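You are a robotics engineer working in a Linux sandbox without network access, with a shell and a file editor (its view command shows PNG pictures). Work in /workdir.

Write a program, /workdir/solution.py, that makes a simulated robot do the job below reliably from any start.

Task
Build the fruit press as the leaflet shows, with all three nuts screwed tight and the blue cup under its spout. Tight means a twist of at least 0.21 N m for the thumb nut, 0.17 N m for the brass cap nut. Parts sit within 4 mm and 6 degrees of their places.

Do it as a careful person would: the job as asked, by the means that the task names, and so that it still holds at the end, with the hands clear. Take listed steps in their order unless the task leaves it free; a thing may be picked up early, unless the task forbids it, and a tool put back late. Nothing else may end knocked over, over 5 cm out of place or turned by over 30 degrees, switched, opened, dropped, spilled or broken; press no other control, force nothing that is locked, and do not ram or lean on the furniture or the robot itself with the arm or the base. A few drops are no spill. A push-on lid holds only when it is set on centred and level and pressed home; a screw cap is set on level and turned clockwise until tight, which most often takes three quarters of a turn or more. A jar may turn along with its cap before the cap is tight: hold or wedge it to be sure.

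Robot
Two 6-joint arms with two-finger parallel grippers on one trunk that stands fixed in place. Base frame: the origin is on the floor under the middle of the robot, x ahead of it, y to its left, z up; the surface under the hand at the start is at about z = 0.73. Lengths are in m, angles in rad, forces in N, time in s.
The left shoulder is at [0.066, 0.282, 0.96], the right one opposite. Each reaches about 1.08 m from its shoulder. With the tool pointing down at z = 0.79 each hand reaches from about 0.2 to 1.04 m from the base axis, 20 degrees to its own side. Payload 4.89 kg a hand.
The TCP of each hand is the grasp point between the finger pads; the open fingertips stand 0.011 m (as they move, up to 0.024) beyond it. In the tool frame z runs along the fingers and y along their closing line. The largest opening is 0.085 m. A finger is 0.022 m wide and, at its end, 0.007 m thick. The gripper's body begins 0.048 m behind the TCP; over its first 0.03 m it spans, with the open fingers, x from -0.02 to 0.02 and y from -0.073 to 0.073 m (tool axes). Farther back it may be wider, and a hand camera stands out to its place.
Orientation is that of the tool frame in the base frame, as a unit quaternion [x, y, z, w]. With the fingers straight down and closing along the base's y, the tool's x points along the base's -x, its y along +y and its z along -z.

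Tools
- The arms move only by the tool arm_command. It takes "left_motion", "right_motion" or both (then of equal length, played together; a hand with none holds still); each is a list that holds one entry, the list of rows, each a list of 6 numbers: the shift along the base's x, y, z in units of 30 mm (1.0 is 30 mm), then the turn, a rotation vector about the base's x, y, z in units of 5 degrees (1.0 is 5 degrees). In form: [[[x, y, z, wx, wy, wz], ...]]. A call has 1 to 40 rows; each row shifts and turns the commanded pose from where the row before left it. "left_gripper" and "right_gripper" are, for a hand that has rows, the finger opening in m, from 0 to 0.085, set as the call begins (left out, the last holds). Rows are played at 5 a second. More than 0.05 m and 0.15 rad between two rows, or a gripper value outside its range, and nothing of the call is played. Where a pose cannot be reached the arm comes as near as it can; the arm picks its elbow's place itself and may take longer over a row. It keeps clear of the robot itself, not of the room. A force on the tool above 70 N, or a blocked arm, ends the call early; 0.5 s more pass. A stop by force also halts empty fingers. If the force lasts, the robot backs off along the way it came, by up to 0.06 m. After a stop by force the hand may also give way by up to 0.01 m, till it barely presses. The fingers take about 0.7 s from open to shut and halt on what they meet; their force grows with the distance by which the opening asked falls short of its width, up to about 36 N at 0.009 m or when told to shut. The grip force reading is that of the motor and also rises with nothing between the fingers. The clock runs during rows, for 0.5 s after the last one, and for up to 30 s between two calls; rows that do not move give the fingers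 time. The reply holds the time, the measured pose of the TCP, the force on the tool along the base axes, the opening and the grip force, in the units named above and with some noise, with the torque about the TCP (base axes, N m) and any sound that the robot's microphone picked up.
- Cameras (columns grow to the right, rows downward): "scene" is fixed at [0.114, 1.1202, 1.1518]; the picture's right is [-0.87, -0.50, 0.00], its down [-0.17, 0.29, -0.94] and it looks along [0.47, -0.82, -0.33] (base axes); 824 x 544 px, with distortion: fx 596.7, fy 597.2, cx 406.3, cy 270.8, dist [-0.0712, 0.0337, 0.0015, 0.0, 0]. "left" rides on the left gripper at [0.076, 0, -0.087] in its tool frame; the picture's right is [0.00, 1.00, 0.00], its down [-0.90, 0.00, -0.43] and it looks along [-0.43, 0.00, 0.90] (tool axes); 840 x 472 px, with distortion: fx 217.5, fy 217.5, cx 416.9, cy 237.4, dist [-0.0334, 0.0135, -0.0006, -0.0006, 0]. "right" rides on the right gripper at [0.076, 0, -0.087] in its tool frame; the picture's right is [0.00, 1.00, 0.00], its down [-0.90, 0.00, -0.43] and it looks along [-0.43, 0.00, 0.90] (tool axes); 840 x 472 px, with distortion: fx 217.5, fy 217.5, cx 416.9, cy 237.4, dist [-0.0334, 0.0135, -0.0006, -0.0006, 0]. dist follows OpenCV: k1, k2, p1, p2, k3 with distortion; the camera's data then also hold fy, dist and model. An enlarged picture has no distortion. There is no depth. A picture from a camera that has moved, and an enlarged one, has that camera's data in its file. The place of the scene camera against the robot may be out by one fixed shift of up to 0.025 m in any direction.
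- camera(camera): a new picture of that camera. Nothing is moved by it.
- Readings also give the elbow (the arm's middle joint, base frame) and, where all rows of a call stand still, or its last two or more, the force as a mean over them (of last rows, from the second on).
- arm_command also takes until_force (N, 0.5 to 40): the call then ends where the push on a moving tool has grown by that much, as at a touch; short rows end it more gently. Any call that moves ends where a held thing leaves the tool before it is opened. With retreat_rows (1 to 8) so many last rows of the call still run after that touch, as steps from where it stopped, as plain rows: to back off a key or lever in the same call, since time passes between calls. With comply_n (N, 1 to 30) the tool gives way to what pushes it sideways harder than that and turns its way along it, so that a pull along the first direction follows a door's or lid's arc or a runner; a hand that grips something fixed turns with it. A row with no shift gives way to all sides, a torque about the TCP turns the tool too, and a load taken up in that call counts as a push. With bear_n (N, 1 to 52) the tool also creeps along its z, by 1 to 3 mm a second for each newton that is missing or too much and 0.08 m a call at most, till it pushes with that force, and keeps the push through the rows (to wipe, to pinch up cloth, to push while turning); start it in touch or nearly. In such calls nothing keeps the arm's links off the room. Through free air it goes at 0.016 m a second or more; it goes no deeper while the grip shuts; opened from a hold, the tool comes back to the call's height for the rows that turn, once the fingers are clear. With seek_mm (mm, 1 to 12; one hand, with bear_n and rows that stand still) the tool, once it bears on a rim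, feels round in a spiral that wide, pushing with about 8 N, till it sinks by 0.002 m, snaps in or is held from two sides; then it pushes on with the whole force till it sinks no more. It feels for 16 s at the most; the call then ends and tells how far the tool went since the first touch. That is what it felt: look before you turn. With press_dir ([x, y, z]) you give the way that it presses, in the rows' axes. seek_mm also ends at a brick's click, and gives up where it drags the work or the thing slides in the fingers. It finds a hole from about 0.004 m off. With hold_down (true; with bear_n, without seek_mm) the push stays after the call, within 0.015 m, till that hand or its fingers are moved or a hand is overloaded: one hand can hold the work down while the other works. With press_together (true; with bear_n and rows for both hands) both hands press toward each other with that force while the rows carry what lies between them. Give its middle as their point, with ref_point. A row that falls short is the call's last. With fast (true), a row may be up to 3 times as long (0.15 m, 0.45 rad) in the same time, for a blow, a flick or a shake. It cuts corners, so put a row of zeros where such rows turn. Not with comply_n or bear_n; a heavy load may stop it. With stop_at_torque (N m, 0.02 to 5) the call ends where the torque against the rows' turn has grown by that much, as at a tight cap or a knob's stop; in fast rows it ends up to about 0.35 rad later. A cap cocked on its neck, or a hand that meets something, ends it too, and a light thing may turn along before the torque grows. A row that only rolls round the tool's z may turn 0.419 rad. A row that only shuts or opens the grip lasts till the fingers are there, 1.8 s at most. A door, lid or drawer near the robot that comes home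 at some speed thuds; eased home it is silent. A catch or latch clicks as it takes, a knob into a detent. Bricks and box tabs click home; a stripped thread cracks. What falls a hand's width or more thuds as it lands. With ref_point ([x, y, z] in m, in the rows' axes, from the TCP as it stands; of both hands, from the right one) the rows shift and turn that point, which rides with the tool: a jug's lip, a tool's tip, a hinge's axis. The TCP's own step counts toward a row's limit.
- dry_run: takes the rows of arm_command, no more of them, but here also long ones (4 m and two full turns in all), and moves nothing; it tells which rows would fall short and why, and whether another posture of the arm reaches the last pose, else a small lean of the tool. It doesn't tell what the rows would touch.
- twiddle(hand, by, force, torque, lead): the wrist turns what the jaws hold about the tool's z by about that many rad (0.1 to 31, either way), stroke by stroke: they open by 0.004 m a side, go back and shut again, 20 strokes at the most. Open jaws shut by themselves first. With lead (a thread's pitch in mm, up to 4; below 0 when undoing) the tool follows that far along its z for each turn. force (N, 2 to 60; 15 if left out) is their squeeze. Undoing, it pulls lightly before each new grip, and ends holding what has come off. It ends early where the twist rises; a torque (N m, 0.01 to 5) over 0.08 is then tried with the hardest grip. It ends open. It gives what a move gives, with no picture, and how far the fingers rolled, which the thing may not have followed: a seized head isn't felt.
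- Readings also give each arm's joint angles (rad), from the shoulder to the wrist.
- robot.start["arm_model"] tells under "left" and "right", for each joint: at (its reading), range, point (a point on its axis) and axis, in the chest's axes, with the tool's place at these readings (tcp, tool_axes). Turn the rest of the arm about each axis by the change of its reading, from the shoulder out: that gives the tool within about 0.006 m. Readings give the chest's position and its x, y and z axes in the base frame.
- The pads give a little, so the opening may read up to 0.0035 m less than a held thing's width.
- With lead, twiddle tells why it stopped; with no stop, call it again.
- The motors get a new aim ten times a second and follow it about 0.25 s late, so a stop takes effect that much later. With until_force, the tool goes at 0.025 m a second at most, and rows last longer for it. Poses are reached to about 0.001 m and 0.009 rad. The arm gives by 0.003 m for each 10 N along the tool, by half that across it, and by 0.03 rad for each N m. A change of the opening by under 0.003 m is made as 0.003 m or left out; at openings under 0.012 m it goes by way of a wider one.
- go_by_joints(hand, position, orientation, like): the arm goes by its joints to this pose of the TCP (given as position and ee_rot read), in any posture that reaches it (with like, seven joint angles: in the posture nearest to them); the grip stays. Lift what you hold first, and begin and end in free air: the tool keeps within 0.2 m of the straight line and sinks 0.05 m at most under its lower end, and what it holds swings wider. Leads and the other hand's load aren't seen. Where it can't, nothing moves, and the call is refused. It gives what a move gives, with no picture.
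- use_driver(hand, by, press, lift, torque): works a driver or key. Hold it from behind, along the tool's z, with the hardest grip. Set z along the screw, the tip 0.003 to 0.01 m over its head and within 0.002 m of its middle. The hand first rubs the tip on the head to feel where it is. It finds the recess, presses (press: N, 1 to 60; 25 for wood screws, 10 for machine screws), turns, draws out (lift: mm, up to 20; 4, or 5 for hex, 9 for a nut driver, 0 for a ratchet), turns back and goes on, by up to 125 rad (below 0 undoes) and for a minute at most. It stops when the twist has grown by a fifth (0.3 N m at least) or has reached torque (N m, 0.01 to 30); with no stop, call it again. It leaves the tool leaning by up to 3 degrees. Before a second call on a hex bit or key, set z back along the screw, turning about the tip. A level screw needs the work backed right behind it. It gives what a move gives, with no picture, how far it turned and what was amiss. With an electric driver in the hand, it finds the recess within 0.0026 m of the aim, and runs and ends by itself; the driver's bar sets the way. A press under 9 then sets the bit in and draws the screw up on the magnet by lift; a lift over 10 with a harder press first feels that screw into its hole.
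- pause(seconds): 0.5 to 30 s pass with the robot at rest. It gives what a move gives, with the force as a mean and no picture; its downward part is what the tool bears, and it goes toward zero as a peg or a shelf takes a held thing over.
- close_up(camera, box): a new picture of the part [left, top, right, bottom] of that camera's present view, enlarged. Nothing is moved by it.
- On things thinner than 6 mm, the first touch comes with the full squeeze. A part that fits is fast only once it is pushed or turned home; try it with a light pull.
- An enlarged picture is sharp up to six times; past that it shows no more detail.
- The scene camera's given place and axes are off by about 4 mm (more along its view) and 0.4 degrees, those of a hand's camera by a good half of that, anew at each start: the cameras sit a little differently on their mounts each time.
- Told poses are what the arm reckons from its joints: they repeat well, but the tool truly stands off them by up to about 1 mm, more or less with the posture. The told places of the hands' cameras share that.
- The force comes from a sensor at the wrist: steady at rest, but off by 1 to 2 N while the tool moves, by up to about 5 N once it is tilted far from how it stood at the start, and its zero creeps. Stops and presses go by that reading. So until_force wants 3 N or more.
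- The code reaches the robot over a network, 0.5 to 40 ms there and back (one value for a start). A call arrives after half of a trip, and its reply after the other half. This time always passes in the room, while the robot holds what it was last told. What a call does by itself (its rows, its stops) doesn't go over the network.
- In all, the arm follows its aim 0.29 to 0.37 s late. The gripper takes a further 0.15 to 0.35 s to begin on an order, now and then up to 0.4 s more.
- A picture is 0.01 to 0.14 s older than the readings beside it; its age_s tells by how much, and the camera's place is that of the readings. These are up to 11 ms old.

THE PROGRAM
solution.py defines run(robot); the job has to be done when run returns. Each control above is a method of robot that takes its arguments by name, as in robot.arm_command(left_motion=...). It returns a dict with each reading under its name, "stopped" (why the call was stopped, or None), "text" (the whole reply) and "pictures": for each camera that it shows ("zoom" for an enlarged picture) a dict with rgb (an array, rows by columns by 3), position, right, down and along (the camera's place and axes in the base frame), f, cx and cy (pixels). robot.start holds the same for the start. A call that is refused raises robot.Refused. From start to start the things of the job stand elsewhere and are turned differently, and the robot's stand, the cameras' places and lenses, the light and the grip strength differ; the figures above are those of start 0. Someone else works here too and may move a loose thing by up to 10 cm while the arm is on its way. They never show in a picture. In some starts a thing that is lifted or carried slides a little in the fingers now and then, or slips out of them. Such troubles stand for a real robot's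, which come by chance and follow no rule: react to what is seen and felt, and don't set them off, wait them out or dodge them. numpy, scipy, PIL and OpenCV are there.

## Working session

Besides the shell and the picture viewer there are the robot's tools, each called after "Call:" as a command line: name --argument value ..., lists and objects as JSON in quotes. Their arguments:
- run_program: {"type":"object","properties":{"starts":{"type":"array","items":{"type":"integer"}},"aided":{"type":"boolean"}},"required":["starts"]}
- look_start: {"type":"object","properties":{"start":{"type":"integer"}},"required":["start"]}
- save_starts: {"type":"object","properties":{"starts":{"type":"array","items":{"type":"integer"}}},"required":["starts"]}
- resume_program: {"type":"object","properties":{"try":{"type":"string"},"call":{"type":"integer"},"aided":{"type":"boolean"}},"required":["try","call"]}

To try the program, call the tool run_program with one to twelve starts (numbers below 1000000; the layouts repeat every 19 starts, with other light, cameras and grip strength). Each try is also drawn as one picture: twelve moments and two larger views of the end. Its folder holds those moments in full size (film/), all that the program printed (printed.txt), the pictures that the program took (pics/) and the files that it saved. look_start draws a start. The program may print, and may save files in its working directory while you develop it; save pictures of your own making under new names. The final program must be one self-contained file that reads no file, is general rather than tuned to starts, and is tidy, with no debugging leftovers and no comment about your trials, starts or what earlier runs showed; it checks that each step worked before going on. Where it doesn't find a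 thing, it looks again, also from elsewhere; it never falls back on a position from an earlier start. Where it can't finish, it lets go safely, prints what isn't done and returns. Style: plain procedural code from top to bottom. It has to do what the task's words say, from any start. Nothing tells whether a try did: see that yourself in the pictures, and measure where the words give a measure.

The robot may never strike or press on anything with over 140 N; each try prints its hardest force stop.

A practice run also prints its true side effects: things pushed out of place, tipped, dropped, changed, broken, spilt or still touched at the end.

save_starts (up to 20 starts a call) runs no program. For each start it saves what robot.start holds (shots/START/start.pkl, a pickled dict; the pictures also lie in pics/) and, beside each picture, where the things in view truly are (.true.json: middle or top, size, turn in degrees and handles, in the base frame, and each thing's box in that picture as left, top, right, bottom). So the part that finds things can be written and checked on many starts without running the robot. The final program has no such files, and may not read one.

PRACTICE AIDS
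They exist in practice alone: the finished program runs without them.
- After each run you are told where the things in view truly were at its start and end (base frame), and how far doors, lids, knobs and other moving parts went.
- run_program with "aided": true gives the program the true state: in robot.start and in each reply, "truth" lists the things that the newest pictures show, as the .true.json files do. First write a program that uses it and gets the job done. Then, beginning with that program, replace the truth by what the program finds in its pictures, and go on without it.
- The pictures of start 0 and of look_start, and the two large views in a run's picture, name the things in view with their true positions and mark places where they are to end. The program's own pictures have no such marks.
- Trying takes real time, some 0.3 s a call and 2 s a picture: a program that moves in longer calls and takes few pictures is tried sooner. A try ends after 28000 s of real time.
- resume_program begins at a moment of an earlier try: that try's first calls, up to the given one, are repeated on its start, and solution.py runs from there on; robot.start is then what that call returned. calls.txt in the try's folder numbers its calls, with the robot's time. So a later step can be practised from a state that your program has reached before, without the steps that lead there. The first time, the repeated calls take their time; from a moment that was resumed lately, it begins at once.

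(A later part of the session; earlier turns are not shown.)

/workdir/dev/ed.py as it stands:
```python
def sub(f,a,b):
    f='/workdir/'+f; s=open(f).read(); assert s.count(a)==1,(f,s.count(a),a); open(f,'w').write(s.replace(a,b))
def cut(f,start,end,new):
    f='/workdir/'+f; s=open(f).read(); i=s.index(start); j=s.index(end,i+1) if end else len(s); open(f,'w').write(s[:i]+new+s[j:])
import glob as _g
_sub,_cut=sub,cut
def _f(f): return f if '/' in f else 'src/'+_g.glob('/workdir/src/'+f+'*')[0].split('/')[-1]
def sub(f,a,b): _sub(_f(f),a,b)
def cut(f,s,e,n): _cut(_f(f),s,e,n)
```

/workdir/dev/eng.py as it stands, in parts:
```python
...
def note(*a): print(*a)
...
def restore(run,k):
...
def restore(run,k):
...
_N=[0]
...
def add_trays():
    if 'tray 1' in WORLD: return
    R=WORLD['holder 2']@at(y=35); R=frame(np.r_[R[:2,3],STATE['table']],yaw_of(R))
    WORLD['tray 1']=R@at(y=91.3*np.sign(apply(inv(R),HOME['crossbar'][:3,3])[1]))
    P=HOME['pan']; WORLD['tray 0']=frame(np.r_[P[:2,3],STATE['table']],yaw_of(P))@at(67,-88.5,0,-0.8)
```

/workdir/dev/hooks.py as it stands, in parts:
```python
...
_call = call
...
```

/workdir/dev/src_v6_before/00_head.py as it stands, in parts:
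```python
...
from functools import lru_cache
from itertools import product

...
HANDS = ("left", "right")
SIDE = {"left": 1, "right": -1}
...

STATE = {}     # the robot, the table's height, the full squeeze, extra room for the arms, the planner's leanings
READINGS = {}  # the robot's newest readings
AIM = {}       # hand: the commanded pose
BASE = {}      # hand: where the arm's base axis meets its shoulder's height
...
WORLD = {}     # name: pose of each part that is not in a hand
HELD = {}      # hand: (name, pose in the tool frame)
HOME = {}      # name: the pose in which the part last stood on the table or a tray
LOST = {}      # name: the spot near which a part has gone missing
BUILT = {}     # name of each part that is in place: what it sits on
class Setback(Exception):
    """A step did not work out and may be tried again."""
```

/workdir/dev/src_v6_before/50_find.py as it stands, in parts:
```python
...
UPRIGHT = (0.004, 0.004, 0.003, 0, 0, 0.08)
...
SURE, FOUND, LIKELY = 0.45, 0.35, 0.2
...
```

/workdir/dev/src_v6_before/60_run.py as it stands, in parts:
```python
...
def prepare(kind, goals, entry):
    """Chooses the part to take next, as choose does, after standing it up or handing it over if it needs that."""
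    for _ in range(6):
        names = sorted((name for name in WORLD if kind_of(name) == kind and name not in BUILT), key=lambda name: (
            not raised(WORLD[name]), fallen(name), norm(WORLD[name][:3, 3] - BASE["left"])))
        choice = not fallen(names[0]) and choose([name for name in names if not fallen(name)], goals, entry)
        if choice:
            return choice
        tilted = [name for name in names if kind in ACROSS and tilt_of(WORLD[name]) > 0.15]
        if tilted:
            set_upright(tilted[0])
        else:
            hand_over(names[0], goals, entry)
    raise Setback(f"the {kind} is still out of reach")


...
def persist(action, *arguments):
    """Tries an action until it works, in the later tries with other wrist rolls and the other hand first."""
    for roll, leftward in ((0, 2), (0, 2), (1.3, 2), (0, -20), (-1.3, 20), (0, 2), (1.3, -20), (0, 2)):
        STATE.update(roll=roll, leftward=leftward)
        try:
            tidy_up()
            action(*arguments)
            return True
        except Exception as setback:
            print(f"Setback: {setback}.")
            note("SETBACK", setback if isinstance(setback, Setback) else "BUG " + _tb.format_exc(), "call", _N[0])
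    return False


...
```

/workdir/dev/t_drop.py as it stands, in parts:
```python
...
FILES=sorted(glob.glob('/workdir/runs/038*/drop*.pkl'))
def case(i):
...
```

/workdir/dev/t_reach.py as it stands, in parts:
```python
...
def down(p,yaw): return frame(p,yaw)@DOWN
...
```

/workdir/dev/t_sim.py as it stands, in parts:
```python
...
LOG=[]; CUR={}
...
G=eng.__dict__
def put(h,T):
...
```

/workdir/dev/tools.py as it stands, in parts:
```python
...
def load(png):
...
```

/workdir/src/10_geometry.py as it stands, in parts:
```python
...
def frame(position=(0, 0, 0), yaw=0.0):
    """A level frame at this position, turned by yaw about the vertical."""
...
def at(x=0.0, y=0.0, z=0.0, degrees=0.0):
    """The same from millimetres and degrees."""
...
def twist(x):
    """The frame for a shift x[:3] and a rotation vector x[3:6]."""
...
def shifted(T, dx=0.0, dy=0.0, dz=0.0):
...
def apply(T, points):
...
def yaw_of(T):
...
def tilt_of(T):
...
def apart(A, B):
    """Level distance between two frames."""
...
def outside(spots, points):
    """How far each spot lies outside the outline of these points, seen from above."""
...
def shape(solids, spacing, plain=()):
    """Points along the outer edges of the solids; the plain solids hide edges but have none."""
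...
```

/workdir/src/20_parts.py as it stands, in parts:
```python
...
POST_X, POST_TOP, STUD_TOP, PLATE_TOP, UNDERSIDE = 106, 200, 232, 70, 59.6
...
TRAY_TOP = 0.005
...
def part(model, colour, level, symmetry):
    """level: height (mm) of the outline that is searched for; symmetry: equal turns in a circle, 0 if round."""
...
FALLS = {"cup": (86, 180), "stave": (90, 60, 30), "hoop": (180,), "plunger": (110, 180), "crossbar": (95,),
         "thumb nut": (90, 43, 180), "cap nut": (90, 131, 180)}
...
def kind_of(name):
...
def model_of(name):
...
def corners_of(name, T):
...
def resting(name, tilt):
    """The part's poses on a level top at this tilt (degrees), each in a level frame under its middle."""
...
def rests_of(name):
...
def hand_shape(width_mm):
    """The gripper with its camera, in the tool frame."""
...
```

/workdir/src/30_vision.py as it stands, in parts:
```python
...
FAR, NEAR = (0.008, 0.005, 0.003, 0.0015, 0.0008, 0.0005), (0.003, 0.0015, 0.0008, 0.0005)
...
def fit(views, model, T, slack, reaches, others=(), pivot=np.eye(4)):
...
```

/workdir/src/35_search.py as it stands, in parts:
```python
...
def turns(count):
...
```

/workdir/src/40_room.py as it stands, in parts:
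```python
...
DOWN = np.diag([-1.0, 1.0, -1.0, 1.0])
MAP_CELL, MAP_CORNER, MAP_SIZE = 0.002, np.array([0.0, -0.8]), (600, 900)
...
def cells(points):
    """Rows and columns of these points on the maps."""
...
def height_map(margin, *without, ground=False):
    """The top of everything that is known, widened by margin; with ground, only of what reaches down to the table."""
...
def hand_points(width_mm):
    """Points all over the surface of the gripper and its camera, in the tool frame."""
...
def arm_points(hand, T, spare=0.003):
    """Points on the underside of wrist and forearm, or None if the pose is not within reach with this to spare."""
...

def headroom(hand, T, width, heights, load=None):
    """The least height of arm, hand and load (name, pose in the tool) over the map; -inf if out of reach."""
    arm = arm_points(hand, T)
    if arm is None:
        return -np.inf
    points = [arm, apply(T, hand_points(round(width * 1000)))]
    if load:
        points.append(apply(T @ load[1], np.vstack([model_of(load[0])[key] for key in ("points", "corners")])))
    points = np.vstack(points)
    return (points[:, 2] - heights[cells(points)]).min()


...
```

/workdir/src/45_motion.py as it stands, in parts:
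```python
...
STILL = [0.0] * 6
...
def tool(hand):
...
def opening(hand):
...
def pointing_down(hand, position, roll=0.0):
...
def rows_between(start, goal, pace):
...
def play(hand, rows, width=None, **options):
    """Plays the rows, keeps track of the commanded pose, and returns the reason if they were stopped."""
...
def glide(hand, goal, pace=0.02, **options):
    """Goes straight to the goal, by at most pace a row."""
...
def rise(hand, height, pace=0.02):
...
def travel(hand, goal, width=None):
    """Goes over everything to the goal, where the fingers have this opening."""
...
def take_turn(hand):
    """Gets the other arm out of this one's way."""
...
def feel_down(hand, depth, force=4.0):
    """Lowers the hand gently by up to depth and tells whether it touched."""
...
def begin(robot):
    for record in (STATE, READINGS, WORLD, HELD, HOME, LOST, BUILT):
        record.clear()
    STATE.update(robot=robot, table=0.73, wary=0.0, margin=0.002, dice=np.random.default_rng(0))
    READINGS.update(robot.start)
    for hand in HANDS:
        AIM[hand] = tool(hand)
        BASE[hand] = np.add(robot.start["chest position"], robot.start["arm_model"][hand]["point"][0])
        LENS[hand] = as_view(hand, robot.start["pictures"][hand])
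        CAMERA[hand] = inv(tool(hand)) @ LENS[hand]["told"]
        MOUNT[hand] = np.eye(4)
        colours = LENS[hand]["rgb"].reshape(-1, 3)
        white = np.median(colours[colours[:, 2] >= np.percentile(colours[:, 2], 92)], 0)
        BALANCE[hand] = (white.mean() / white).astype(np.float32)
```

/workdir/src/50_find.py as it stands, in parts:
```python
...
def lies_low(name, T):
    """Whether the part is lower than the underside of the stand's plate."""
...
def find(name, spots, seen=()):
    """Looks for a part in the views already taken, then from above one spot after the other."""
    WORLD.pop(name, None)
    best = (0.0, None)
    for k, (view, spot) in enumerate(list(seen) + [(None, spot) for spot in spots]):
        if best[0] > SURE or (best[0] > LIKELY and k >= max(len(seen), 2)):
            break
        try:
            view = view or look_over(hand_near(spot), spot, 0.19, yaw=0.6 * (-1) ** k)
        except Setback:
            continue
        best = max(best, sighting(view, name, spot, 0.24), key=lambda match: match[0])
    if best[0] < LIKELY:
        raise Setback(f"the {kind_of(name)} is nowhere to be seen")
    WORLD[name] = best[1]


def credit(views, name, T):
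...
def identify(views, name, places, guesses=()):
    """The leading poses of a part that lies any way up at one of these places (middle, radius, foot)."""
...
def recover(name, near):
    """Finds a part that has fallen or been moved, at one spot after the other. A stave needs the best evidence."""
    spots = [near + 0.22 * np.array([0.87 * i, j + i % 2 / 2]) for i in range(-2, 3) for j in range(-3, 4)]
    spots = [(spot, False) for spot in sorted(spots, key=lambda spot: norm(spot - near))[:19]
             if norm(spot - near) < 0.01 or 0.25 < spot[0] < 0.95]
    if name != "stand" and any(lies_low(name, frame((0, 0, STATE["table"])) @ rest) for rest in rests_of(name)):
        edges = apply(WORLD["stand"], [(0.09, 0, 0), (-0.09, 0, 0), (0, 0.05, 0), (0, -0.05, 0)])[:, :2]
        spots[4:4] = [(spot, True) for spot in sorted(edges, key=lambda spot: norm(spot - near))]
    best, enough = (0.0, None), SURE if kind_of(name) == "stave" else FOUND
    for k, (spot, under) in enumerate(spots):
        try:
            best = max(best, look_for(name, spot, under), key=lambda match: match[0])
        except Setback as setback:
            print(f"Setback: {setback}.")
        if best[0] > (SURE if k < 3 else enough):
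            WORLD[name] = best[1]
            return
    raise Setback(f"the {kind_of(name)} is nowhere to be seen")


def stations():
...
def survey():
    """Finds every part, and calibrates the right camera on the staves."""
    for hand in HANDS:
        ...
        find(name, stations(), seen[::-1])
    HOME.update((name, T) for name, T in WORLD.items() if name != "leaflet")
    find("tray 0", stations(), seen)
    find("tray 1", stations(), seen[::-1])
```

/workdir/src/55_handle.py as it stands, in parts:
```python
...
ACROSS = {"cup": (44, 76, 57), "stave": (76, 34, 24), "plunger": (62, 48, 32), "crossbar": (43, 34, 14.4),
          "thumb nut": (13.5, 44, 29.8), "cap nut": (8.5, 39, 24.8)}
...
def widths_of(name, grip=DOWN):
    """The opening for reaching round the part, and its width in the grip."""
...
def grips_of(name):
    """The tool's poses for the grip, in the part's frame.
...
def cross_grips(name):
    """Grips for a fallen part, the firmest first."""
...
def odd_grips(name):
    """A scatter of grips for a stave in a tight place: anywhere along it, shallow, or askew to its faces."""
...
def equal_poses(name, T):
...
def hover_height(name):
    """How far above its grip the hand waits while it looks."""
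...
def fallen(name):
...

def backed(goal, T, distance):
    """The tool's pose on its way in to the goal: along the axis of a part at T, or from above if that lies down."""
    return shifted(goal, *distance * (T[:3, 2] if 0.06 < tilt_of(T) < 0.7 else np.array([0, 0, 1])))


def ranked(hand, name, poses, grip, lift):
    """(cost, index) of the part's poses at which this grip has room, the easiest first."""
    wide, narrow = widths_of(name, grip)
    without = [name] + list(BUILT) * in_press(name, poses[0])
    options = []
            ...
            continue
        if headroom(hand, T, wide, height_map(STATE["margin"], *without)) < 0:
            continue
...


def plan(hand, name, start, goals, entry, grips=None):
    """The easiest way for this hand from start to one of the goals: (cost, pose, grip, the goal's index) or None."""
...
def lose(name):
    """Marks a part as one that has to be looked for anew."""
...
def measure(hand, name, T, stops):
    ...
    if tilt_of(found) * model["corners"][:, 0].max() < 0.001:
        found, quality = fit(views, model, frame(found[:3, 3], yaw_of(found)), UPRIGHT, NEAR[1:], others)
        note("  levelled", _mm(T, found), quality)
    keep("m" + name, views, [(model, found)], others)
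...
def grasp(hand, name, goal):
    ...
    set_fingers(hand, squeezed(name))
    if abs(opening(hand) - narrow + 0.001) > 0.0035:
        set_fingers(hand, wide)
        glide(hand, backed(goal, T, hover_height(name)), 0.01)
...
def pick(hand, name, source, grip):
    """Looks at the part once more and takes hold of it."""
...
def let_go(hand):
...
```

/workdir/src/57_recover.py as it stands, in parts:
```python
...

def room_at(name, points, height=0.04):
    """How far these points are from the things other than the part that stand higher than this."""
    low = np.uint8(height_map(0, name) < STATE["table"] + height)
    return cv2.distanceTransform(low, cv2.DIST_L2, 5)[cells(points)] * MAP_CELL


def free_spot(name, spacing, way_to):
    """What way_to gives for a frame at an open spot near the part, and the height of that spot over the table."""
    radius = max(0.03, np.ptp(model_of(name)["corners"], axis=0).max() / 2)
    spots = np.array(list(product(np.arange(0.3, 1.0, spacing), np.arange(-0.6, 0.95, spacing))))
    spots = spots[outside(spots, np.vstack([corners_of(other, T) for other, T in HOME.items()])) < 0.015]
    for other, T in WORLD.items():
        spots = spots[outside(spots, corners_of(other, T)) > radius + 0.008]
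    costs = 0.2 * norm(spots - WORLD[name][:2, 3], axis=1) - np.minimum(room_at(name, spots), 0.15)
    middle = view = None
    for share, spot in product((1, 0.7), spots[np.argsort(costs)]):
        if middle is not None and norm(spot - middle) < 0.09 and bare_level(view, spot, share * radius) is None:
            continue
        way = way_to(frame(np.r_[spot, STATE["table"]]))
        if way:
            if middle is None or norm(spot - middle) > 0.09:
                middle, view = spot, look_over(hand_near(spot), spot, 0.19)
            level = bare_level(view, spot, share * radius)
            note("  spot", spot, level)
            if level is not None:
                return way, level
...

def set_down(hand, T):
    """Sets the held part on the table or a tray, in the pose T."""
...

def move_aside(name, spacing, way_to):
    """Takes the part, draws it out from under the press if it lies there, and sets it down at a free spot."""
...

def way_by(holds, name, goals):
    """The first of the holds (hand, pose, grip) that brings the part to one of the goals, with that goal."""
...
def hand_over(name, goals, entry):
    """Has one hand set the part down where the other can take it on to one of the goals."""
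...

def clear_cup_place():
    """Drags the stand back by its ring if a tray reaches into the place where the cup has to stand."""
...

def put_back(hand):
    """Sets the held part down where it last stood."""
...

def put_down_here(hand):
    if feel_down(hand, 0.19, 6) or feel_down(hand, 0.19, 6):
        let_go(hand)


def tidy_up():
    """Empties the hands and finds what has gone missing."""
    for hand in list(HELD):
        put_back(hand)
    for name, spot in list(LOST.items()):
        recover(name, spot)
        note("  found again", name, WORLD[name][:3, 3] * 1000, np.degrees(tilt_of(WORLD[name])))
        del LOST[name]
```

```bash
cd /workdir/dev; ls /tmp/id*.pkl | wc -l; cat > t_id5.py <<'E'
from t_drop import *
for i in range(len(FILES))[int(sys.argv[1])::2]:
    d=case(i); views=[dict(v,fields={},fresh=np.ones(v['rgb'].shape[:2],np.uint8),fingers=[(hand_shape(85),T) for _,T in v['fingers']]) for v in d['views']]; t0=time.time(); name=d['name']
    LOST.clear(); LOST[name]=d['spot']
    st=WORLD["stand"][:2,3]; res=identify(views,name,[(d["spot"],0.15,TRAY_TOP)]+[(st,0.12,0.07)]*int(norm(d["spot"]-st)<0.2))
    s='%d %s %.0fs '%(i,name,time.time()-t0)
    f=lambda q,T:' | %.2f %s t%.0f'%(q,((apply(T,model_of(name)['corners'].mean(0))-np.r_[d['spot'],STATE['table']])*1000).round().astype(int),np.degrees(tilt_of(T)))
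    for q,T in res[:2]: s+=f(q,T)
    try: s+='   OLD'+f(*pickle.load(open('/tmp/id%d.pkl'%i,'rb'))[0])
    except Exception: pass
    print(s,flush=True)
E
nohup python t_id5.py 0 > /tmp/id5_0.txt 2>&1 &
cat t_sim.py t_fall.py p_drag.py t_why.py
```

```text
59
"""kinematic rehearsal: true poses, no pictures. usage: t_sim.py first_step seeds layouts..."""
from t_plan import *
import time
class Rb:
    class Refused(Exception): pass
LOG=[]; CUR={}
def note(*a):
    if a[0] in('SETBACK',): LOG.append('!%s!'%a[1])
    if a[0]=='==': LOG.append(a[2][0] if a[1][:5]=='stave' else ' %s:%s '%(a[1][:3],a[2][0]))
    if a[0]=='  spot': LOG.append('(relay)')
import eng, t_plan
G=eng.__dict__
def put(h,T):
    READINGS[h+'_position']=T[:3,3].copy(); READINGS[h+'_ee_rot']=Rotation.from_matrix(T[:3,:3]).as_quat(); READINGS[h+'_wrist_force']=[0,0,0]
def call(control,**a):
    h='left' if 'left_motion' in a else 'right'; T=tool(h); CUR['rows']=CUR.get('rows',0)+len(a[h+'_motion'][0])
    for r in np.array(a[h+'_motion'][0])*np.repeat([0.03,np.radians(5)],3):
        T=frame(T[:3,3])@twist(r)@frame(-T[:3,3])@T
        if arm_points(h,T) is None and 'x' not in LOG[-1:]: LOG.append('x')
    put(h,T)
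    if h+'_gripper' in a:
        w=a[h+'_gripper']; READINGS[h+'_width']=max(w,widths_of(CUR['name'])[1]) if 'name' in CUR else w
    return {'stopped':None}
def measure(hand,name,T,stops):
    CUR['name']=name
    for stop in stops:
        if norm(stop-AIM[hand])>0.01: travel(hand,stop,widths_of(name)[0])
    WORLD[name]=T; return T
def lower(hand,T,entry):
    glide(hand,T@inv(HELD[hand][1])); return 0
def bare_level(view,spot,radius):
    x,y,_=apply(inv(rack_of()),np.r_[spot,0]); d=max(abs(x)-0.16,abs(y-0.09)-0.175)
    if y<-0.125+radius: LOG.append('OFFTABLE')
    return TRAY_TOP if d<-radius else 0.0 if d>radius else None
G.update(refit=lambda v,m,T,*a:(T,0.5),note=note,call=call,measure=measure,lower=lower,measure_hold=lambda h:None,sight_support=lambda *a:None,twiddle=lambda *a:'torque asked',look=lambda *a:None,bare_level=bare_level,print=lambda *a,**k:None)
import os
if os.environ.get('V'):
    _route=G['route']
    def route(hand,start,goal,width,load=None,**k):
        r=_route(hand,start,goal,width,load,**k)
        if r is None and sys._getframe(1).f_code.co_name=='travel':
            h=height_map(0.018); line=poses_between(hand,start,goal)
            sys.stdout.write('NOROUTE %s %s -> %s by %s\n'%(hand,start[:3,3].round(3),goal[:3,3].round(3),sys._getframe(2).f_code.co_name))
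            for T in line:
                zs=[z for z in np.arange(0.74,1.4,0.01) if arm_points(hand,shifted(T,dz=z-T[2,3])) is not None]
                ok=[z for z in zs if headroom(hand,shifted(T,dz=z-T[2,3]),width,h,load)>0.015]
                sys.stdout.write('%.2f/%.2f '%(min(ok,default=0),max(zs,default=0)))
            sys.stdout.write('\n')
        return r
    G['route']=route
    _ho=G['hand_over']
    def hand_over(name,*a):
        sys.stdout.write('HO %s %s\n'%(name,[(n,(apply(inv(rack_of()),WORLD[n][:3,3])[:2]*1000).round()) for n in SMALL[1:] if n not in BUILT])); return _ho(name,*a)
    G['hand_over']=hand_over
first=int(sys.argv[1])
for i in map(int,sys.argv[3:]):
  for seed in range(int(sys.argv[2])):
    t0=time.time()
    if not layout(i): break
    STATE.update(robot=Rb,roll=0,leftward=2,wary=0.0); LOG.clear(); CUR.clear(); HELD.clear(); LOST.clear()
    rng=np.random.default_rng(seed*100+i); R=rack_of()
    for n in SMALL[2:]: del WORLD[n]
    for n in SMALL[2:]:
        while True:
            T=R@at(rng.uniform(-150,170),rng.uniform(-10,185))
            if height_map(0.024)[cells(T[None,:3,3])][0]<0.731 and np.abs(apply(inv(WORLD['handwheel']),T[:3,3])[:2]).max()>0.08: WORLD[n]=HOME[n]=T; break
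    for h in HANDS:
        AIM[h]=pointing_down(h,BASE[h]+(0.34,0.24*SIDE[h],0.18)); put(h,AIM[h]); READINGS[h+'_width']=0.085
    for k,step in enumerate(leaflet_steps()):
        if k<first:
            n=[n for n in WORLD if kind_of(n)==step[0] and n not in BUILT][0]; WORLD[n]=WORLD[step[1]]@step[2]; BUILT[n]=step[1]
        elif not persist(install,*step): LOG.append('GIVEUP'); break
    else:
        LOG.append(' cup %s'%persist(check_cup))
        for h in HANDS: withdraw(h)
    sys.stdout.write('%d.%d %s rows %d %.0fs\n'%(i,seed,''.join(x for j,x in enumerate(LOG) if len(x)<3 or x not in LOG[j-1:j] or x[0]!='!'),CUR.get('rows',0),time.time()-t0)); sys.stdout.flush()
"""kinematic rehearsal of set_upright from realistic states. usage: t_fall.py kind seed0 count"""
import sys; args=sys.argv[1:]; sys.argv=['',0,0]
from t_sim import *
import t_sim
kind=args[0]; RUNS=sorted(glob.glob('/workdir/runs/037_*'))
STEP={'stave':12,'thumb nut':17,'cap nut':19,'plunger':14,'cup':0,'crossbar':15}[kind]
TRUE={}
def recover(name,near):
    T=TRUE['T']; t=np.degrees(tilt_of(T))
    if kind!='stave':
        yaw=np.arctan2(T[0,2],-T[1,2]); c=corners_of(name,T); foot=frame(np.r_[c.mean(0)[:2],c[:,2].min()],yaw)
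        T=foot if t<25 else foot@resting(name,FALLS[kind][0])[0] if abs(t-FALLS[kind][0])<20 else T
    WORLD[name]=T
_lose=G['lose']
def lose(name):
    TRUE['T']=shifted(WORLD[name],*TRUE.pop('shift',(0,0,0))); _lose(name)
def note(*a):
    if a[0]=='== move': LOG.append(' %s%s'%(a[2][0],a[5].round().astype(int)))
    if a[0]=='== push': LOG.append(' push%s/%.0f'%(a[5][:2].round(),a[6])); TRUE['shift']=a[5]/1000
    if a[0]=='SETBACK': LOG.append('!%s!'%a[1])
def level_at(p):
    x,y,_=apply(inv(RK),np.r_[p,0]); return max(abs(x)-0.16,abs(y-0.09)-0.175)
def top_view(view,middle,z,radius,cell):
    st=np.arange(-int(radius/cell),int(radius/cell)+1)*cell; x,y=np.meshgrid(middle[0]+st,middle[1]+st)
    P=apply(inv(RK),np.stack([x,y,x*0],-1)); tray=np.maximum(np.abs(P[...,0])-0.16,np.abs(P[...,1]-0.09)-0.175)<0
    return np.where(tray[...,None],(200.,200,200),(180.,130,70)).astype(np.float32),x,y,None
def bare_level(view,spot,radius):
    d=level_at(spot); return TRAY_TOP if d<-radius else 0.0 if d>radius else None
def grasp(hand,name,goal):
    CUR['grip']=inv(WORLD[name])@goal; _grasp(hand,name,goal)
_grasp=G['grasp']; _call=t_sim.call
def call(control,**a):
    r=_call(control,**a); h='left' if 'left_motion' in a else 'right'
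    if h+'_gripper' in a: READINGS[h+'_width']=max(a[h+'_gripper'],widths_of(CUR['name'],CUR['grip'])[1]) if 'grip' in CUR else a[h+'_gripper']
    return r
G.update(recover=recover,lose=lose,note=note,top_view=top_view,bare_level=bare_level,grasp=grasp,call=call)
for seed in range(int(args[1]),int(args[1])+int(args[2])):
    rng=np.random.default_rng(seed); t0=time.time()
    while True:
        run=RUNS[rng.integers(len(RUNS))]
        if os.path.exists(run+'/state%02d.pkl'%STEP): break
    restore(run.split('/')[-1],STEP); STATE.update(robot=Rb,roll=0,leftward=2); LOG.clear(); CUR.clear()
    for h in HANDS:
        AIM[h]=pointing_down(h,BASE[h]+(0.34,0.24*SIDE[h],0.18)); put(h,AIM[h]); READINGS[h+'_width']=0.085
    RK=WORLD['holder 0']@at(112,35)
    if apply(inv(RK),HOME['crossbar'][:3,3])[1]<0: RK=RK@at(degrees=180)
    name=[n for n in WORLD if kind_of(n)==kind and n not in BUILT][0]; del WORLD[name]
    for _ in range(999):
        home=HOME['stave %d'%rng.integers(10)] if kind=='stave' else HOME[name]
        p=home[:2,3]+(WORLD['stand'][:2,3]-home[:2,3])*rng.uniform(0,0.7)+rng.normal(size=2)*0.04
        d=level_at(p); R=rests_of(name)[1:]; T=frame(np.r_[p,STATE['table']+TRAY_TOP*(d<0)],rng.uniform(0,6.3))@R[rng.integers(len(R))]
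        P=apply(T,model_of(name)['points']); ds=[level_at(q[:2]) for q in P[::5]]
        under=outside(P[:,:2],corners_of('stand',WORLD['stand']))<0
        if (max(ds)<-0.004 or min(ds)>0) and under.mean()<0.55*(kind=='stave')+1e-9 and (height_map(0.001)[cells(P[~under])]<STATE['table']+0.001).all() and apply(inv(RK),T[:3,3])[1]>-0.1: break
    WORLD[name]=T; ok=False
    try:
        for _ in range(5):
            set_upright(name)
            if not fallen(name): ok=True; break
    except Setback as e: LOG.append('!%s!'%e)
    sys.stdout.write('%s %d %s t%.0f h%.0f %s u%.1f room%.0f: %s %.0fs\n'%('OK ' if ok else 'BAD',seed,run[-2:],np.degrees(tilt_of(T)),np.ptp(P[:,2])*1000,'tray' if d<0 else 'table',under.mean(),1000*room_at(name,P).mean(),''.join(LOG),time.time()-t0)); sys.stdout.flush()
def _tr(h, spot):
    look(h, around(np.r_[spot, 0.74], 0.12, 0.02))
    note('   truth', [(t['centre'], t['yaw'], t['tilt']) for t in READINGS['truth'] if 'stave' in t['name'] and t['tilt'] > 20 and t['tilt'] < 160 and norm(np.array(t['centre'][:2]) - spot) < 0.07])
def _drag(hand, name, along, shift, force, lean=0.0, bear=True):
    T = WORLD[name]; p = apply(T, (0, 0, along)); p[2] = corners_of(name, T)[:, 2].max()
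    take_turn(hand)
    G = frame(p, np.pi / 2 * 1) @ twist((0, 0, 0, 0, lean, 0)) @ frame((0, 0, fingertip(0))) @ DOWN
    if abs(posture(hand, G)[1]) > 2: G = G @ frame(yaw=np.pi)
    G = shifted(G, dz=p[2] - apply(G, hand_points(0))[:, 2].min())
    note('headroom', headroom(hand, G, 0, height_map(0.002, name)) * 1000)
    travel(hand, shifted(G, dz=0.02), 0); _tr(hand, p[:2])
    feel_down(hand, 0.03, force)
    rows = rows_between(AIM[hand], shifted(AIM[hand], *shift), 0.004) + [STILL]
    if bear: play(hand, rows, bear_n=force, press_dir=[0, 0, -1])
    else: play(hand, rows)
    rise(hand, 0.03, 0.01); _tr(hand, p[:2] + shift)
    WORLD[name] = shifted(T, *shift)
_drag('right', 'stave 6', 0.044, (0.03, 0.004), 5)
_drag('right', 'stave 6', 0.060, (0.03, 0.004), 4, 0, False)
_drag('right', 'stave 6', 0.075, (0.04, 0.012), 6, 0.5)
_drag('right', 'stave 7', 0.044, (0.0, -0.04), 6)
from eng import *
import time
for run,st in (('053_start86','S393'),('053_start88','S352'),('053_start91','S342'),('053_start82','S420'),('053_start92','S412')):
    restore(run,st)
    print('=====',run,'stand',np.round(WORLD['stand'][:3,3],3),np.degrees(yaw_of(WORLD['stand'])).round())
    for name in [n for n in WORLD if kind_of(n)=='stave' and n not in BUILT]:
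        T=WORLD[name]; t0=time.time(); H=holds_of(name,T)
        print(name,np.round(apply(T,(0,0,.044)),3),'x',np.round(T[:3,0],2),'z',np.round(T[:3,2],2),len(H),'%.1fs'%(time.time()-t0))
        from collections import Counter; why=Counter()
        for inset in (8,5.5,3.5,2):
          for grip in cross_grips(name,inset):
            for pose in equal_poses(name,T)+equal_poses(name,T@at(z=88)@DOWN):
              for hand in HANDS:
                wide,narrow=widths_of(name,grip); G=pose@grip; bottom=corners_of(name,pose)[:,2].min()
                if G[2,2]>-0.45: continue
                if apply(G, hand_points(round(narrow * 1000)))[:, 2].min() < bottom + 0.0007: why['below']+=1; continue
                if arm_points(hand,shifted(G,dz=hover_height(name)),0.01) is None: why['reach']+=1; continue
                if headroom(hand,G,wide,height_map(0.002,name))<0: why['tight']+=1; continue
                if headroom(hand,G,0,height_map(0,name))<=-0.002: why['closed']+=1; continue
                why['ok']+=1
        print('   ',dict(why))
```

```bash
cd /workdir/dev; python - <<'E'
from ed import *
sub('45_motion',"wary=0.0, margin=0.002, dice","wary=0.0, dice")
sub('55_handle','height_map(STATE["margin"], *without)','height_map(0.002, *without)')
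sub('00_head','''STATE = {}     # the robot, the table's height, the full squeeze, extra room for the arms, the planner's leanings''',
 '''STATE = {}     # the robot, the table's height, the full squeeze, extra room for the arms, the planner's leanings and dice''')
sub('00_head','''    """A step did not work out and may be tried again."""
''','''    """A step did not work out and may be tried again."""


class Missing(Exception):
    """A part has been looked for everywhere."""
''')
# headroom under the plate
sub('40_room','''def headroom(hand, T, width, heights, load=None):
    """The least height of arm, hand and load (name, pose in the tool) over the map; -inf if out of reach."""''',
'''def headroom(hand, T, width, heights, load=None, ground=None):
    """The least height of arm, hand and load (name, pose in the tool) over the map; -inf if out of reach.

    With a ground map, that one counts for what is lower than the stand's plate."""''')
sub('40_room','''    return (points[:, 2] - heights[cells(points)]).min()
''','''    tops = heights[cells(points)]
    if ground is not None:
        tops = np.where(points[:, 2] < STATE["table"] + UNDERSIDE / 1000 - 0.004, ground[cells(points)], tops)
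    return (points[:, 2] - tops).min()
''')
cut('55_handle','def backed(','def ranked(','''def backed(goal, T, distance):
    """The tool's pose on its way in to the goal; to a tilted part at T it goes along the part or between the pads."""
    up = np.array([0, 0, 1.0])
    if tilt_of(T) > 0.06:
        up = T[:3, 2] if goal[:3, 2] @ T[:3, 2] < -0.95 else up - goal[2, 1] * goal[:3, 1]
    return shifted(goal, *distance * up / norm(up))


''')
sub('55_handle','''        found, quality = fit(views, model, frame(found[:3, 3], yaw_of(found)), UPRIGHT, NEAR[1:], others)
''','''        level = fit(views, model, frame(found[:3, 3], yaw_of(found)), UPRIGHT, NEAR[1:], others)
        found, quality = level if level[1] > 0.8 * quality else (found, quality)
''')
sub('55_handle','''    if abs(opening(hand) - narrow + 0.001) > 0.0035:
''','''    if not (0.005 if kind_of(name) == "stave" else narrow - 0.0045) < opening(hand) < narrow + 0.0025:
''')
cut('57_recover','def bare_level','def set_down','''def room_at(name, points, height=0.04):
    """How far these points are from the things other than the part that stand higher than this."""
    low = np.uint8(height_map(0, name) < STATE["table"] + height)
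    return cv2.distanceTransform(low, cv2.DIST_L2, 5)[cells(points)] * MAP_CELL


def on_table(spots):
    """Which spots are surely over the table, since they lie between the things that stood on it."""
    return outside(spots, np.vstack([corners_of(name, T) for name, T in HOME.items()])) < 0.005


def free_spot(name, spacing, way_to):
    """The first way that way_to gives for a frame at an open spot on the table or a tray, or None."""
    radius = max(0.03, np.ptp(model_of(name)["corners"], axis=0).max() / 2) + 0.008
    spots = np.array(list(product(np.arange(0.3, 1.0, spacing), np.arange(-0.6, 0.95, spacing))))
    spots = spots[on_table(spots)]
    for other, T in WORLD.items():
        gaps = outside(spots, corners_of(other, T))
        spots = spots[(np.abs(gaps) if kind_of(other) == "tray" else gaps) > radius]
    costs = 0.2 * norm(spots - WORLD[name][:2, 3], axis=1) - np.minimum(room_at(name, spots), 0.15)
    points = np.c_[spots, height_map(0)[cells(spots)]]
    return next(filter(None, (way_to(frame(point)) for point in points[np.argsort(costs)[:400]])), None)


''')
cut('57_recover','def move_aside','def way_by','''def move_aside(name, hand, source, grip, goal):
    """Takes the part, draws it out from under the press if it lies there, and sets it down at the goal."""
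    note("== move", name, hand, "call", _N[0], np.degrees([tilt_of(source), tilt_of(goal), np.pi - tilt_of(source @ grip), np.pi - tilt_of(goal @ grip)]), goal[:3, 3])
    pick(hand, name, source, grip)
    rise(hand, 0.028, 0.008)
    points = apply(AIM[hand] @ HELD[hand][1], model_of(name)["points"])
    away = (AIM[hand] - WORLD["stand"])[:3, 3] * (1, 1, 0) / apart(AIM[hand], WORLD["stand"])
    if points[:, 2].max() < STATE["table"] + 0.06:
        depth = outside(points[:, :2], corners_of("stand", WORLD["stand"])).min()
        glide(hand, shifted(AIM[hand], *away * max(0, 0.01 - 1.4 * depth)), 0.006, until_force=10)
    set_down(hand, goal)


''')
cut('57_recover','def hand_over','def clear_cup_place','''def hand_over(name, givers, goals, entry):
    """Has one of the givers set the part down where the other hand can take it on to one of the goals."""
    for giver in givers:
        taker = HANDS[giver == "left"]

        def way_to(spot):
            above = spot[:3, 3] + (0, 0, 0.18)
            return (all(arm_points(hand, pointing_down(hand, above)) is not None for hand in HANDS)
                    and plan(taker, name, spot, goals, entry)
                    and way_by([(giver, WORLD[name], grip) for grip in grips_of(name)], name, equal_poses(name, spot)))

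        reaches = any(ranked(taker, name, goals, grip, entry + 0.025) for grip in grips_of(name))
        way = reaches and free_spot(name, 0.015, way_to)
        if way:
            return move_aside(name, *way)
    raise Setback(f"neither hand can bring the {kind_of(name)} to its place")


def holds_of(name, T, grips):
    """The first few (hand, pose, grip) by which a fallen part at T can be taken."""
    ends = [T, T @ at(z=88) @ DOWN] if kind_of(name) == "stave" else [T]
    return list(islice(((hand, pose, grip) for grip in grips for pose in ends for hand in HANDS
                        if ranked(hand, name, equal_poses(name, pose), grip, hover_height(name))), 40))


def open_ways(name):
    """The straight shifts that are open to a part where it lies, those that give it the most room first."""
    points = apply(WORLD[name], model_of(name)["points"])
    ground = height_map(0, name, ground=lies_low(name, WORLD[name]))
    shifts = np.array([turn[:3, 0] * length for turn in turns(48) for length in np.arange(0.02, 0.21, 0.02)])
    ends = np.vstack([points + shift for shift in shifts])
    room = sum(np.minimum(room_at(name, ends, height), enough)
               for height, enough in ((0.04, 0.07), (0.012, 0.035), (0.007, 0.015))) - ~on_table(ends)
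    gains = room.reshape(len(shifts), -1).mean(1) - 0.1 * norm(shifts, axis=1)
    for shift in shifts[np.argsort(STATE["dice"].normal(-gains, 0.003))]:
        caught = [(ground[cells(points + s * shift)] > points[:, 2] + 0.002).mean() for s in np.linspace(0, 1, 30)]
        if max(caught) < caught[0] + 0.04:
            yield shift


def touches(name, shift, drag):
    """A scatter of poses, ever more slanted, for the shut fingers on a lying stave or just behind any part."""
    T, dice, along = WORLD[name], STATE["dice"], shift / norm(shift)
    points = apply(T, model_of(name)["points"])
    foot = points[points[:, 2] < points[:, 2].min() + 0.025]
    point = np.r_[foot.mean(0)[:2], foot[:, 2].min() + 0.002]
    while outside(point[None], foot) < 0.016:
        point = point - 0.002 * along
    for lean in np.linspace(0, 1, 400):
        if drag:
            height = np.clip(dice.normal(44 + 15 * along @ T[:3, 2], 30 * lean), 8, 80) / 1000
            point = apply(T, (0, 0, height)) + (0, 0, np.abs(T[2, :2]) @ (0.012, 0.0045) + 0.002)
        attitude = twist(np.r_[0, 0, 0, lean * frame(yaw=dice.uniform(0, 2 * np.pi))[:3, 0]]) @ frame(
            yaw=np.arctan2(along[1], along[0]) + dice.integers(4) * np.pi / 2) @ DOWN
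        tips = apply(attitude, hand_points(0))
        yield shifted(attitude, *point - tips[tips[:, 2] < tips[:, 2].min() + 0.0005].mean(0))


def slide_out(name):
    """Moves a part that is hemmed in to a more open place, by dragging it under the fingertips or by pushing it."""
    heights, ground, overhead = height_map(0.002, name), height_map(0.002, name, ground=True), height_map(0.004)
    drags = (True, False) if kind_of(name) == "stave" and abs(WORLD[name][2, 2]) < 0.4 else (False,)
    for shift, drag in product(islice(open_ways(name), 60), drags):
        for T, hand in product(touches(name, shift, drag), HANDS):
            out, travel_by = -0.06 * T[:3, 2], shift * (1 + 0.008 * (not drag) / norm(shift))
            path = np.vstack([np.linspace(0 * out, travel_by, 12), out / 2, travel_by + out / 2])
            if (all(headroom(hand, shifted(T, *step), 0, heights, ground=ground) > 0 for step in path)
                    and all(headroom(hand, shifted(T, *out + step), 0, overhead) > 0 for step in (0, travel_by))):
                note("== slide", name, hand, "call", _N[0], shift * 1000, np.degrees(np.pi - tilt_of(T)), drag)
                take_turn(hand)
                travel(hand, shifted(T, *out), 0)
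                touched = glide(hand, T, 0.004, until_force=5)
                if drag and (touched or feel_down(hand, 0.008, 5)):
                    rows = rows_between(AIM[hand], shifted(AIM[hand], *travel_by), 0.006)
                    play(hand, [STILL] * 3 + rows + [STILL], bear_n=8, press_dir=[0, 0, -1], until_force=15)
                elif not touched:
                    glide(hand, shifted(T, *travel_by), 0.004, until_force=8)
                WORLD[name] = shifted(WORLD[name], *(tool(hand) - T)[:2, 3])
                rise(hand, 0.003)
                glide(hand, shifted(AIM[hand], *out), 0.01)
                return
    raise Setback(f"there is no room to take up the {kind_of(name)}")


def set_upright(name):
    """Stands a fallen part up, with the hand slanted one way to take it and the other way to set it down.

    A squat part may be let go a little short of upright. Where one move won't do, the part is first laid on its side
    in a place from which it will; where it can't be taken at all, it is first slid out."""
    kind = kind_of(name)
    grips, short = cross_grips(name) if kind in ACROSS else [], 0 if kind == "stave" else 18
    firm = holds_of(name, WORLD[name], [grip for grip in grips if STATE["dice"].random() < 0.7])
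    holds = firm or (kind == "stave" and holds_of(name, WORLD[name], odd_grips(name)))

    def poses(spot, tilt):
        return [spot @ turn @ rest for rest in resting(name, tilt) for turn in turns(12)]

    def way_to(spot):
        if all(arm_points(hand, pointing_down(hand, spot[:3, 3] + (0, 0, 0.1))) is None for hand, _, _ in holds):
            return None
        side, upright = FALLS[kind][0] + short * (tilt_of(WORLD[name]) > 2.4), poses(spot, short)
        ways = (way_by(holds, name, [goal]) for goal in poses(spot, side))
        return way_by(firm, name, upright) or next(
            (way for way in ways if way and way_by(holds_of(name, way[3], grips), name, upright)), None)

    way = holds and free_spot(name, 0.04, way_to)
    if way:
        move_aside(name, *way)
    else:
        slide_out(name)
    lose(name)
    tidy_up()


''')
cut('57_recover','def put_back','def tidy_up','''def put_down_here(hand):
    name = HELD[hand][0]
    if feel_down(hand, 0.19, 6) or feel_down(hand, 0.19, 6):
        let_go(hand)
        lose(name)


def put_back(hand):
    """Sets the held part down where it last stood or, if it can't go there, right under the hand."""
    name, hold = HELD[hand]
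    homes = equal_poses(name, HOME[name])
    options = ranked(hand, name, homes, inv(hold), 0.05)
    if options:
        set_down(hand, homes[options[0][1]])
    else:
        put_down_here(hand)


''')
sub('00_head','from itertools import product','from itertools import islice, product')
cut('60_run','''        tilted = [name''','''    raise Setback(f"the {kind} is still''','''        name = next((name for name in names if kind in ACROSS and tilt_of(WORLD[name]) > 0.15), names[0])
        givers = [hand for hand in HANDS if not fallen(name) and plan(hand, name, WORLD[name], [WORLD[name]], 0.02)]
        if givers and (kind not in ACROSS or tilt_of(WORLD[name]) < 0.15):
            hand_over(name, givers, goals, entry)
        else:
            set_upright(name)
''')
sub('60_run','''        except Exception as setback:
            print(f"Setback: {setback}.")
            note("SETBACK"''','''        except Missing as missing:
            print(f"Giving up: {missing}.")
            break
        except Exception as setback:
            print(f"Setback: {setback}.")
            note("SETBACK"''')
sub('50_find','''    HOME.update((name, T) for name, T in WORLD.items() if name != "leaflet")
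    find("tray 0", stations(), seen)
    find("tray 1", stations(), seen[::-1])
''','''    find("tray 0", stations(), seen)
    find("tray 1", stations(), seen[::-1])
    HOME.update((name, T) for name, T in WORLD.items() if name != "leaflet")
''')
sub('50_find','''    best, enough = (0.0, None), SURE if kind_of(name) == "stave" else FOUND
    for k, (spot, under) in enumerate(spots):''','''    spots += [(STATE["dice"].normal(near, 0.06), False) for _ in range(4)]
    best, enough = (0.0, None), SURE if kind_of(name) == "stave" else FOUND
    for k, (spot, under) in enumerate(spots):''')
sub('50_find','''            WORLD[name] = best[1]
            return
    raise Setback(f"the {kind_of(name)} is nowhere to be seen")''','''            WORLD[name] = best[1]
            return
    raise Missing(f"the {kind_of(name)} is nowhere to be seen")''')
for f in ('dev/eng.py','dev/x_steps.py'):
    sub(f,"@at(67,-88.5,0,-0.8)","@at(67,-88.5,0,-0.8); HOME.update({n:WORLD[n] for n in ('tray 0','tray 1')})")
E
cat /tmp/id5_0.txt; cat t_plan.py | head -50
```

```text
0 stave 5 48s  | 0.81 [ 41 -24  13] t92 | 0.80 [ 41 -24  13] t88   OLD | 0.82 [ 41 -24  13] t92
2 thumb nut 0 21s  | 0.58 [40 -7 18] t177 | 0.56 [41 -8  9] t11   OLD | 0.61 [40 -7 18] t177
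4 stave 2 33s  | 0.91 [ 14 122   5] t89 | 0.91 [ 14 122   5] t91   OLD | 0.85 [ 6 65 12] t89
6 cap nut 8s  | 0.59 [-2 -1 16] t91 | 0.59 [ 5 -2 18] t102   OLD | 0.59 [ 6 -2 16] t104
8 thumb nut 0 18s  | 0.58 [ 2 -1 13] t10 | 0.45 [-4  0 23] t87   OLD | 0.58 [ 3 -1 13] t10
10 cup 4s 
import sys; sys.path.insert(0,'/workdir/dev')
from eng import *
def rack_of():
    P=np.array([WORLD['holder %d'%k][:3,3] for k in range(10)]); y=wrap(yaw_of(WORLD['holder 0'])+np.pi/2,np.pi)-np.pi/2
    return frame(P.mean(0),y)
SMALL=('crossbar','handwheel','cap nut','thumb nut 0','thumb nut 1')
def layout(i):
    restore('027_start22',0); R=rack_of(); rel={n:inv(R)@WORLD[n] for n in SMALL}
    t=truth(i); WORLD.clear(); STATE['table']=0.73
    def fr(th,z): return frame((th['centre'][0],th['centre'][1],z),np.radians(th['yaw']))
    for a,b in (('cup','tasting cup'),('pan','juice pan'),('floor','basket floor'),('hoop','basket hoop'),('plunger','press plunger')):
        if b not in t: print('missing',b); return False
        WORLD[a]=fr(t[b][0],0.735)
    WORLD['pan']=WORLD['pan']@at(y=21)
    WORLD['stand']=fr(t['fruit press stand'][0],0.73)
    S=t['wooden stave']; P=np.array([s['centre'] for s in S]); R=frame(np.r_[P.mean(0)[:2],0.735],np.radians(S[0]['yaw']))
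    if len(S)!=10: print('staves',len(S))
    for k,(x,y) in enumerate(RACK): WORLD[f'stave {k}']=WORLD[f'holder {k}']=R@at(x,y)
    for n in SMALL: WORLD[n]=R@rel[n]
    behind=max(apply(WORLD[n],model_of(n)['corners'])[:,0].max() for n in ('pan','plunger','cup','floor','hoop'))
    WORLD['leaflet']=frame((behind+0.04,WORLD['stand'][1,3]+0.3,0.73)); HOME.clear(); HOME.update((n,T) for n,T in WORLD.items() if n!='leaflet'); BUILT.clear()
    return True
if __name__=='__main__':
  if sys.argv[1]=='rel':
    for s in (19,20,21,22,23,24,25,28):
        restore('027_start%d'%s,0); R=rack_of(); print(s,round(np.degrees(yaw_of(R))),*[(apply(inv(R),WORLD[n][:3,3])[:2]*1000).round() for n in SMALL],round(np.degrees(wrap(yaw_of(inv(R)@WORLD['crossbar']),np.pi))))
  else:
   for i in map(int,sys.argv[1:]):
    if not layout(i): continue
    out=''
    for kind,support,place,count,entry in leaflet_steps():
        goals=[WORLD[support]@place@t for t in turns(count)]
        names=sorted((n for n in WORLD if kind_of(n)==kind and n not in BUILT),key=lambda n:norm(WORLD[n][:3,3]-BASE['left']))
        c=choose(names,goals,entry/1000)
        n=c[1] if c else names[0]; out+=(c[0][0] if c else '['+kind+']')
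        WORLD[n]=WORLD[support]@place; BUILT[n]=support
    print(i,out,flush=True)
```

```bash
cd /workdir/dev; python - <<'E'
from ed import *
sub('60_run','''        givers = [hand for hand in HANDS if not fallen(name) and plan(hand, name, WORLD[name], [WORLD[name]], 0.02)]
        if givers and (kind not in ACROSS or tilt_of(WORLD[name]) < 0.15):
''','''        givers = [hand for hand in HANDS if plan(hand, name, WORLD[name], equal_poses(name, WORLD[name]), 0.02)]
        if givers and not (kind in ACROSS and tilt_of(WORLD[name]) > 0.15):
''')
sub('dev/t_plan.py',"HOME.clear(); HOME.update((n,T) for n,T in WORLD.items() if n!='leaflet'); BUILT.clear()","HOME.clear(); HOME.update((n,T) for n,T in WORLD.items() if n!='leaflet'); BUILT.clear(); add_trays()")
cut('dev/t_sim.py','def bare_level','G.update(refit','')
sub('dev/t_sim.py',"bare_level=bare_level,","")
sub('dev/t_sim.py',"if a[0]=='  spot': LOG.append('(relay)')","if a[0]=='== move': LOG.append('(relay)')")
sub('dev/t_sim.py',"[0]<0.731 and","[0]<0.7355 and")
E
cat > t_fall.py <<'E'
"""kinematic rehearsal of set_upright from realistic states. usage: t_fall.py kind seed0 count | t_fall.py saved run state"""
import sys; args=sys.argv[1:]; sys.argv=['',0,0]
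from t_sim import *
import t_sim
kind=args[0]; RUNS=sorted(glob.glob('/workdir/runs/037_*'))
TRUE={}
def recover(name,near):
    T=TRUE['T']; t=np.degrees(tilt_of(T)); kind=kind_of(name)
    if kind!='stave':
        yaw=np.arctan2(T[0,2],-T[1,2]); c=corners_of(name,T); foot=frame(np.r_[c.mean(0)[:2],c[:,2].min()],yaw)
        T=foot if t<25 else foot@resting(name,FALLS[kind][0])[0] if abs(t-FALLS[kind][0])<20 else T
    WORLD[name]=T
_lose=G['lose']
def lose(name):
    TRUE['T']=WORLD[name]; _lose(name)
def note(*a):
    if a[0]=='== move': LOG.append(' %s%s'%(a[2][0],a[5].round().astype(int)))
    if a[0]=='== slide': LOG.append(' %s%s/%.0f'%('drag' if a[7] else 'push',a[5][:2].round(),a[6]))
    if a[0]=='SETBACK': LOG.append('!%s!'%a[1])
def level_at(p):
    return min(outside(np.array([p]),corners_of(n,WORLD[n]))[0] for n in ('tray 0','tray 1'))
def grasp(hand,name,goal):
    CUR['grip']=inv(WORLD[name])@goal; _grasp(hand,name,goal)
_grasp=G['grasp']; _call=t_sim.call
def call(control,**a):
    r=_call(control,**a); h='left' if 'left_motion' in a else 'right'
    if h+'_gripper' in a: READINGS[h+'_width']=max(a[h+'_gripper'],widths_of(CUR['name'],CUR['grip'])[1]) if 'grip' in CUR else a[h+'_gripper']
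    return r
G.update(recover=recover,lose=lose,note=note,grasp=grasp,call=call,feel_down=lambda *a:True)
def ready():
    add_trays(); STATE.update(robot=Rb,roll=0,leftward=2); LOG.clear(); CUR.clear(); LOST.clear()
    for h in HANDS:
        AIM[h]=pointing_down(h,BASE[h]+(0.34,0.24*SIDE[h],0.18)); put(h,AIM[h]); READINGS[h+'_width']=0.085
def mend(name):
    for _ in range(6):
        try: set_upright(name)
        except Setback as e: LOG.append('!%s!'%e); HELD.clear(); WORLD.setdefault(name,TRUE.get('T'))
        if not fallen(name): return True
if kind=='saved':
  for a in args[1:]:
    restore(*a.split('/')); ready()
    for name in [n for n in WORLD if kind_of(n)=='stave' and n not in BUILT and (tilt_of(WORLD[n])>0.15 or apart(WORLD[n],HOME[n])>0.01)]:
        t0=time.time(); LOG.clear(); ok=mend(name); sys.stdout.write('%s %s %s: %s %.0fs\n'%('OK ' if ok else 'BAD',a,name,''.join(LOG),time.time()-t0)); sys.stdout.flush(); del WORLD[name]
  sys.exit()
STEP={'stave':12,'thumb nut':17,'cap nut':19,'plunger':14,'cup':0,'crossbar':15}[kind]
for seed in range(int(args[1]),int(args[1])+int(args[2])):
    rng=np.random.default_rng(seed); t0=time.time()
    while True:
        run=RUNS[rng.integers(len(RUNS))]
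        if os.path.exists(run+'/state%02d.pkl'%STEP): break
    restore(run.split('/')[-1],STEP); ready()
    name=[n for n in WORLD if kind_of(n)==kind and n not in BUILT][0]; del WORLD[name]
    for _ in range(9999):
        home=HOME['stave %d'%rng.integers(10)] if kind=='stave' else HOME[name]
        p=home[:2,3]+(WORLD['stand'][:2,3]-home[:2,3])*rng.uniform(0,0.8)+rng.normal(size=2)*0.04
        d=level_at(p); R=rests_of(name)[1:]; R=R[:1]*4+R[1:2] if kind=='stave' else R; T=frame(np.r_[p,STATE['table']+TRAY_TOP*(d<0)],rng.uniform(0,6.3))@R[rng.integers(len(R))]
        P=apply(T,model_of(name)['points']); ds=np.min([outside(P,corners_of(n,WORLD[n])) for n in ('tray 0','tray 1')],0)
        under=outside(P[:,:2],corners_of('stand',WORLD['stand']))<0
        if (max(ds)<-0.004 or min(ds)>0) and under.mean()<0.9*(kind=='stave')+1e-9 and (height_map(0.001,ground=True)[cells(P)]<P[:,2].min()+0.001).all() and on_table(P).all(): break
    WORLD[name]=T; ok=mend(name)
    sys.stdout.write('%s %d %s t%.0f h%.0f %s u%.1f: %s %.0fs\n'%('OK ' if ok else 'BAD',seed,run[-2:],np.degrees(tilt_of(T)),np.ptp(P[:,2])*1000,'tray' if d<0 else 'table',under.mean(),''.join(LOG),time.time()-t0)); sys.stdout.flush()
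E
timeout 550 python t_fall.py saved 053_start86/S393 053_start88/S352 053_start91/S342 053_start82/S420 053_start92/S412 2>&1 | cut -c1-260
```

```text
OK  053_start86/S393 stave 9:  l[90 90 39 20] l[90  0 45 45] 12s
OK  053_start88/S352 stave 9:  l[90 90 18  9] l[90  0 45 45] 2s
OK  053_start91/S342 stave 2:  drag[119.  16.]/27 l[90 90  1  0] l[90  0 35 55] 17s
OK  053_start91/S342 stave 6:  l[94 90 44 40] l[90  0 45 45] 4s
OK  053_start82/S420 stave 4:  r[90 90  3  4] l[90  0 45 45] 2s
OK  053_start82/S420 stave 7: !there is no room to take up the stave!!there is no room to take up the stave!!there is no room to take up the stave! r[90 90 29 31] l[90  0 45 45] 42s
OK  053_start82/S420 stave 6:  l[90 90 26 26] l[90  0 45 45] 11s
OK  053_start82/S420 stave 2:  r[93  0 48 45] 1s
OK  053_start92/S412 stave 0:  l[ 0  0 35 35] 1s
```

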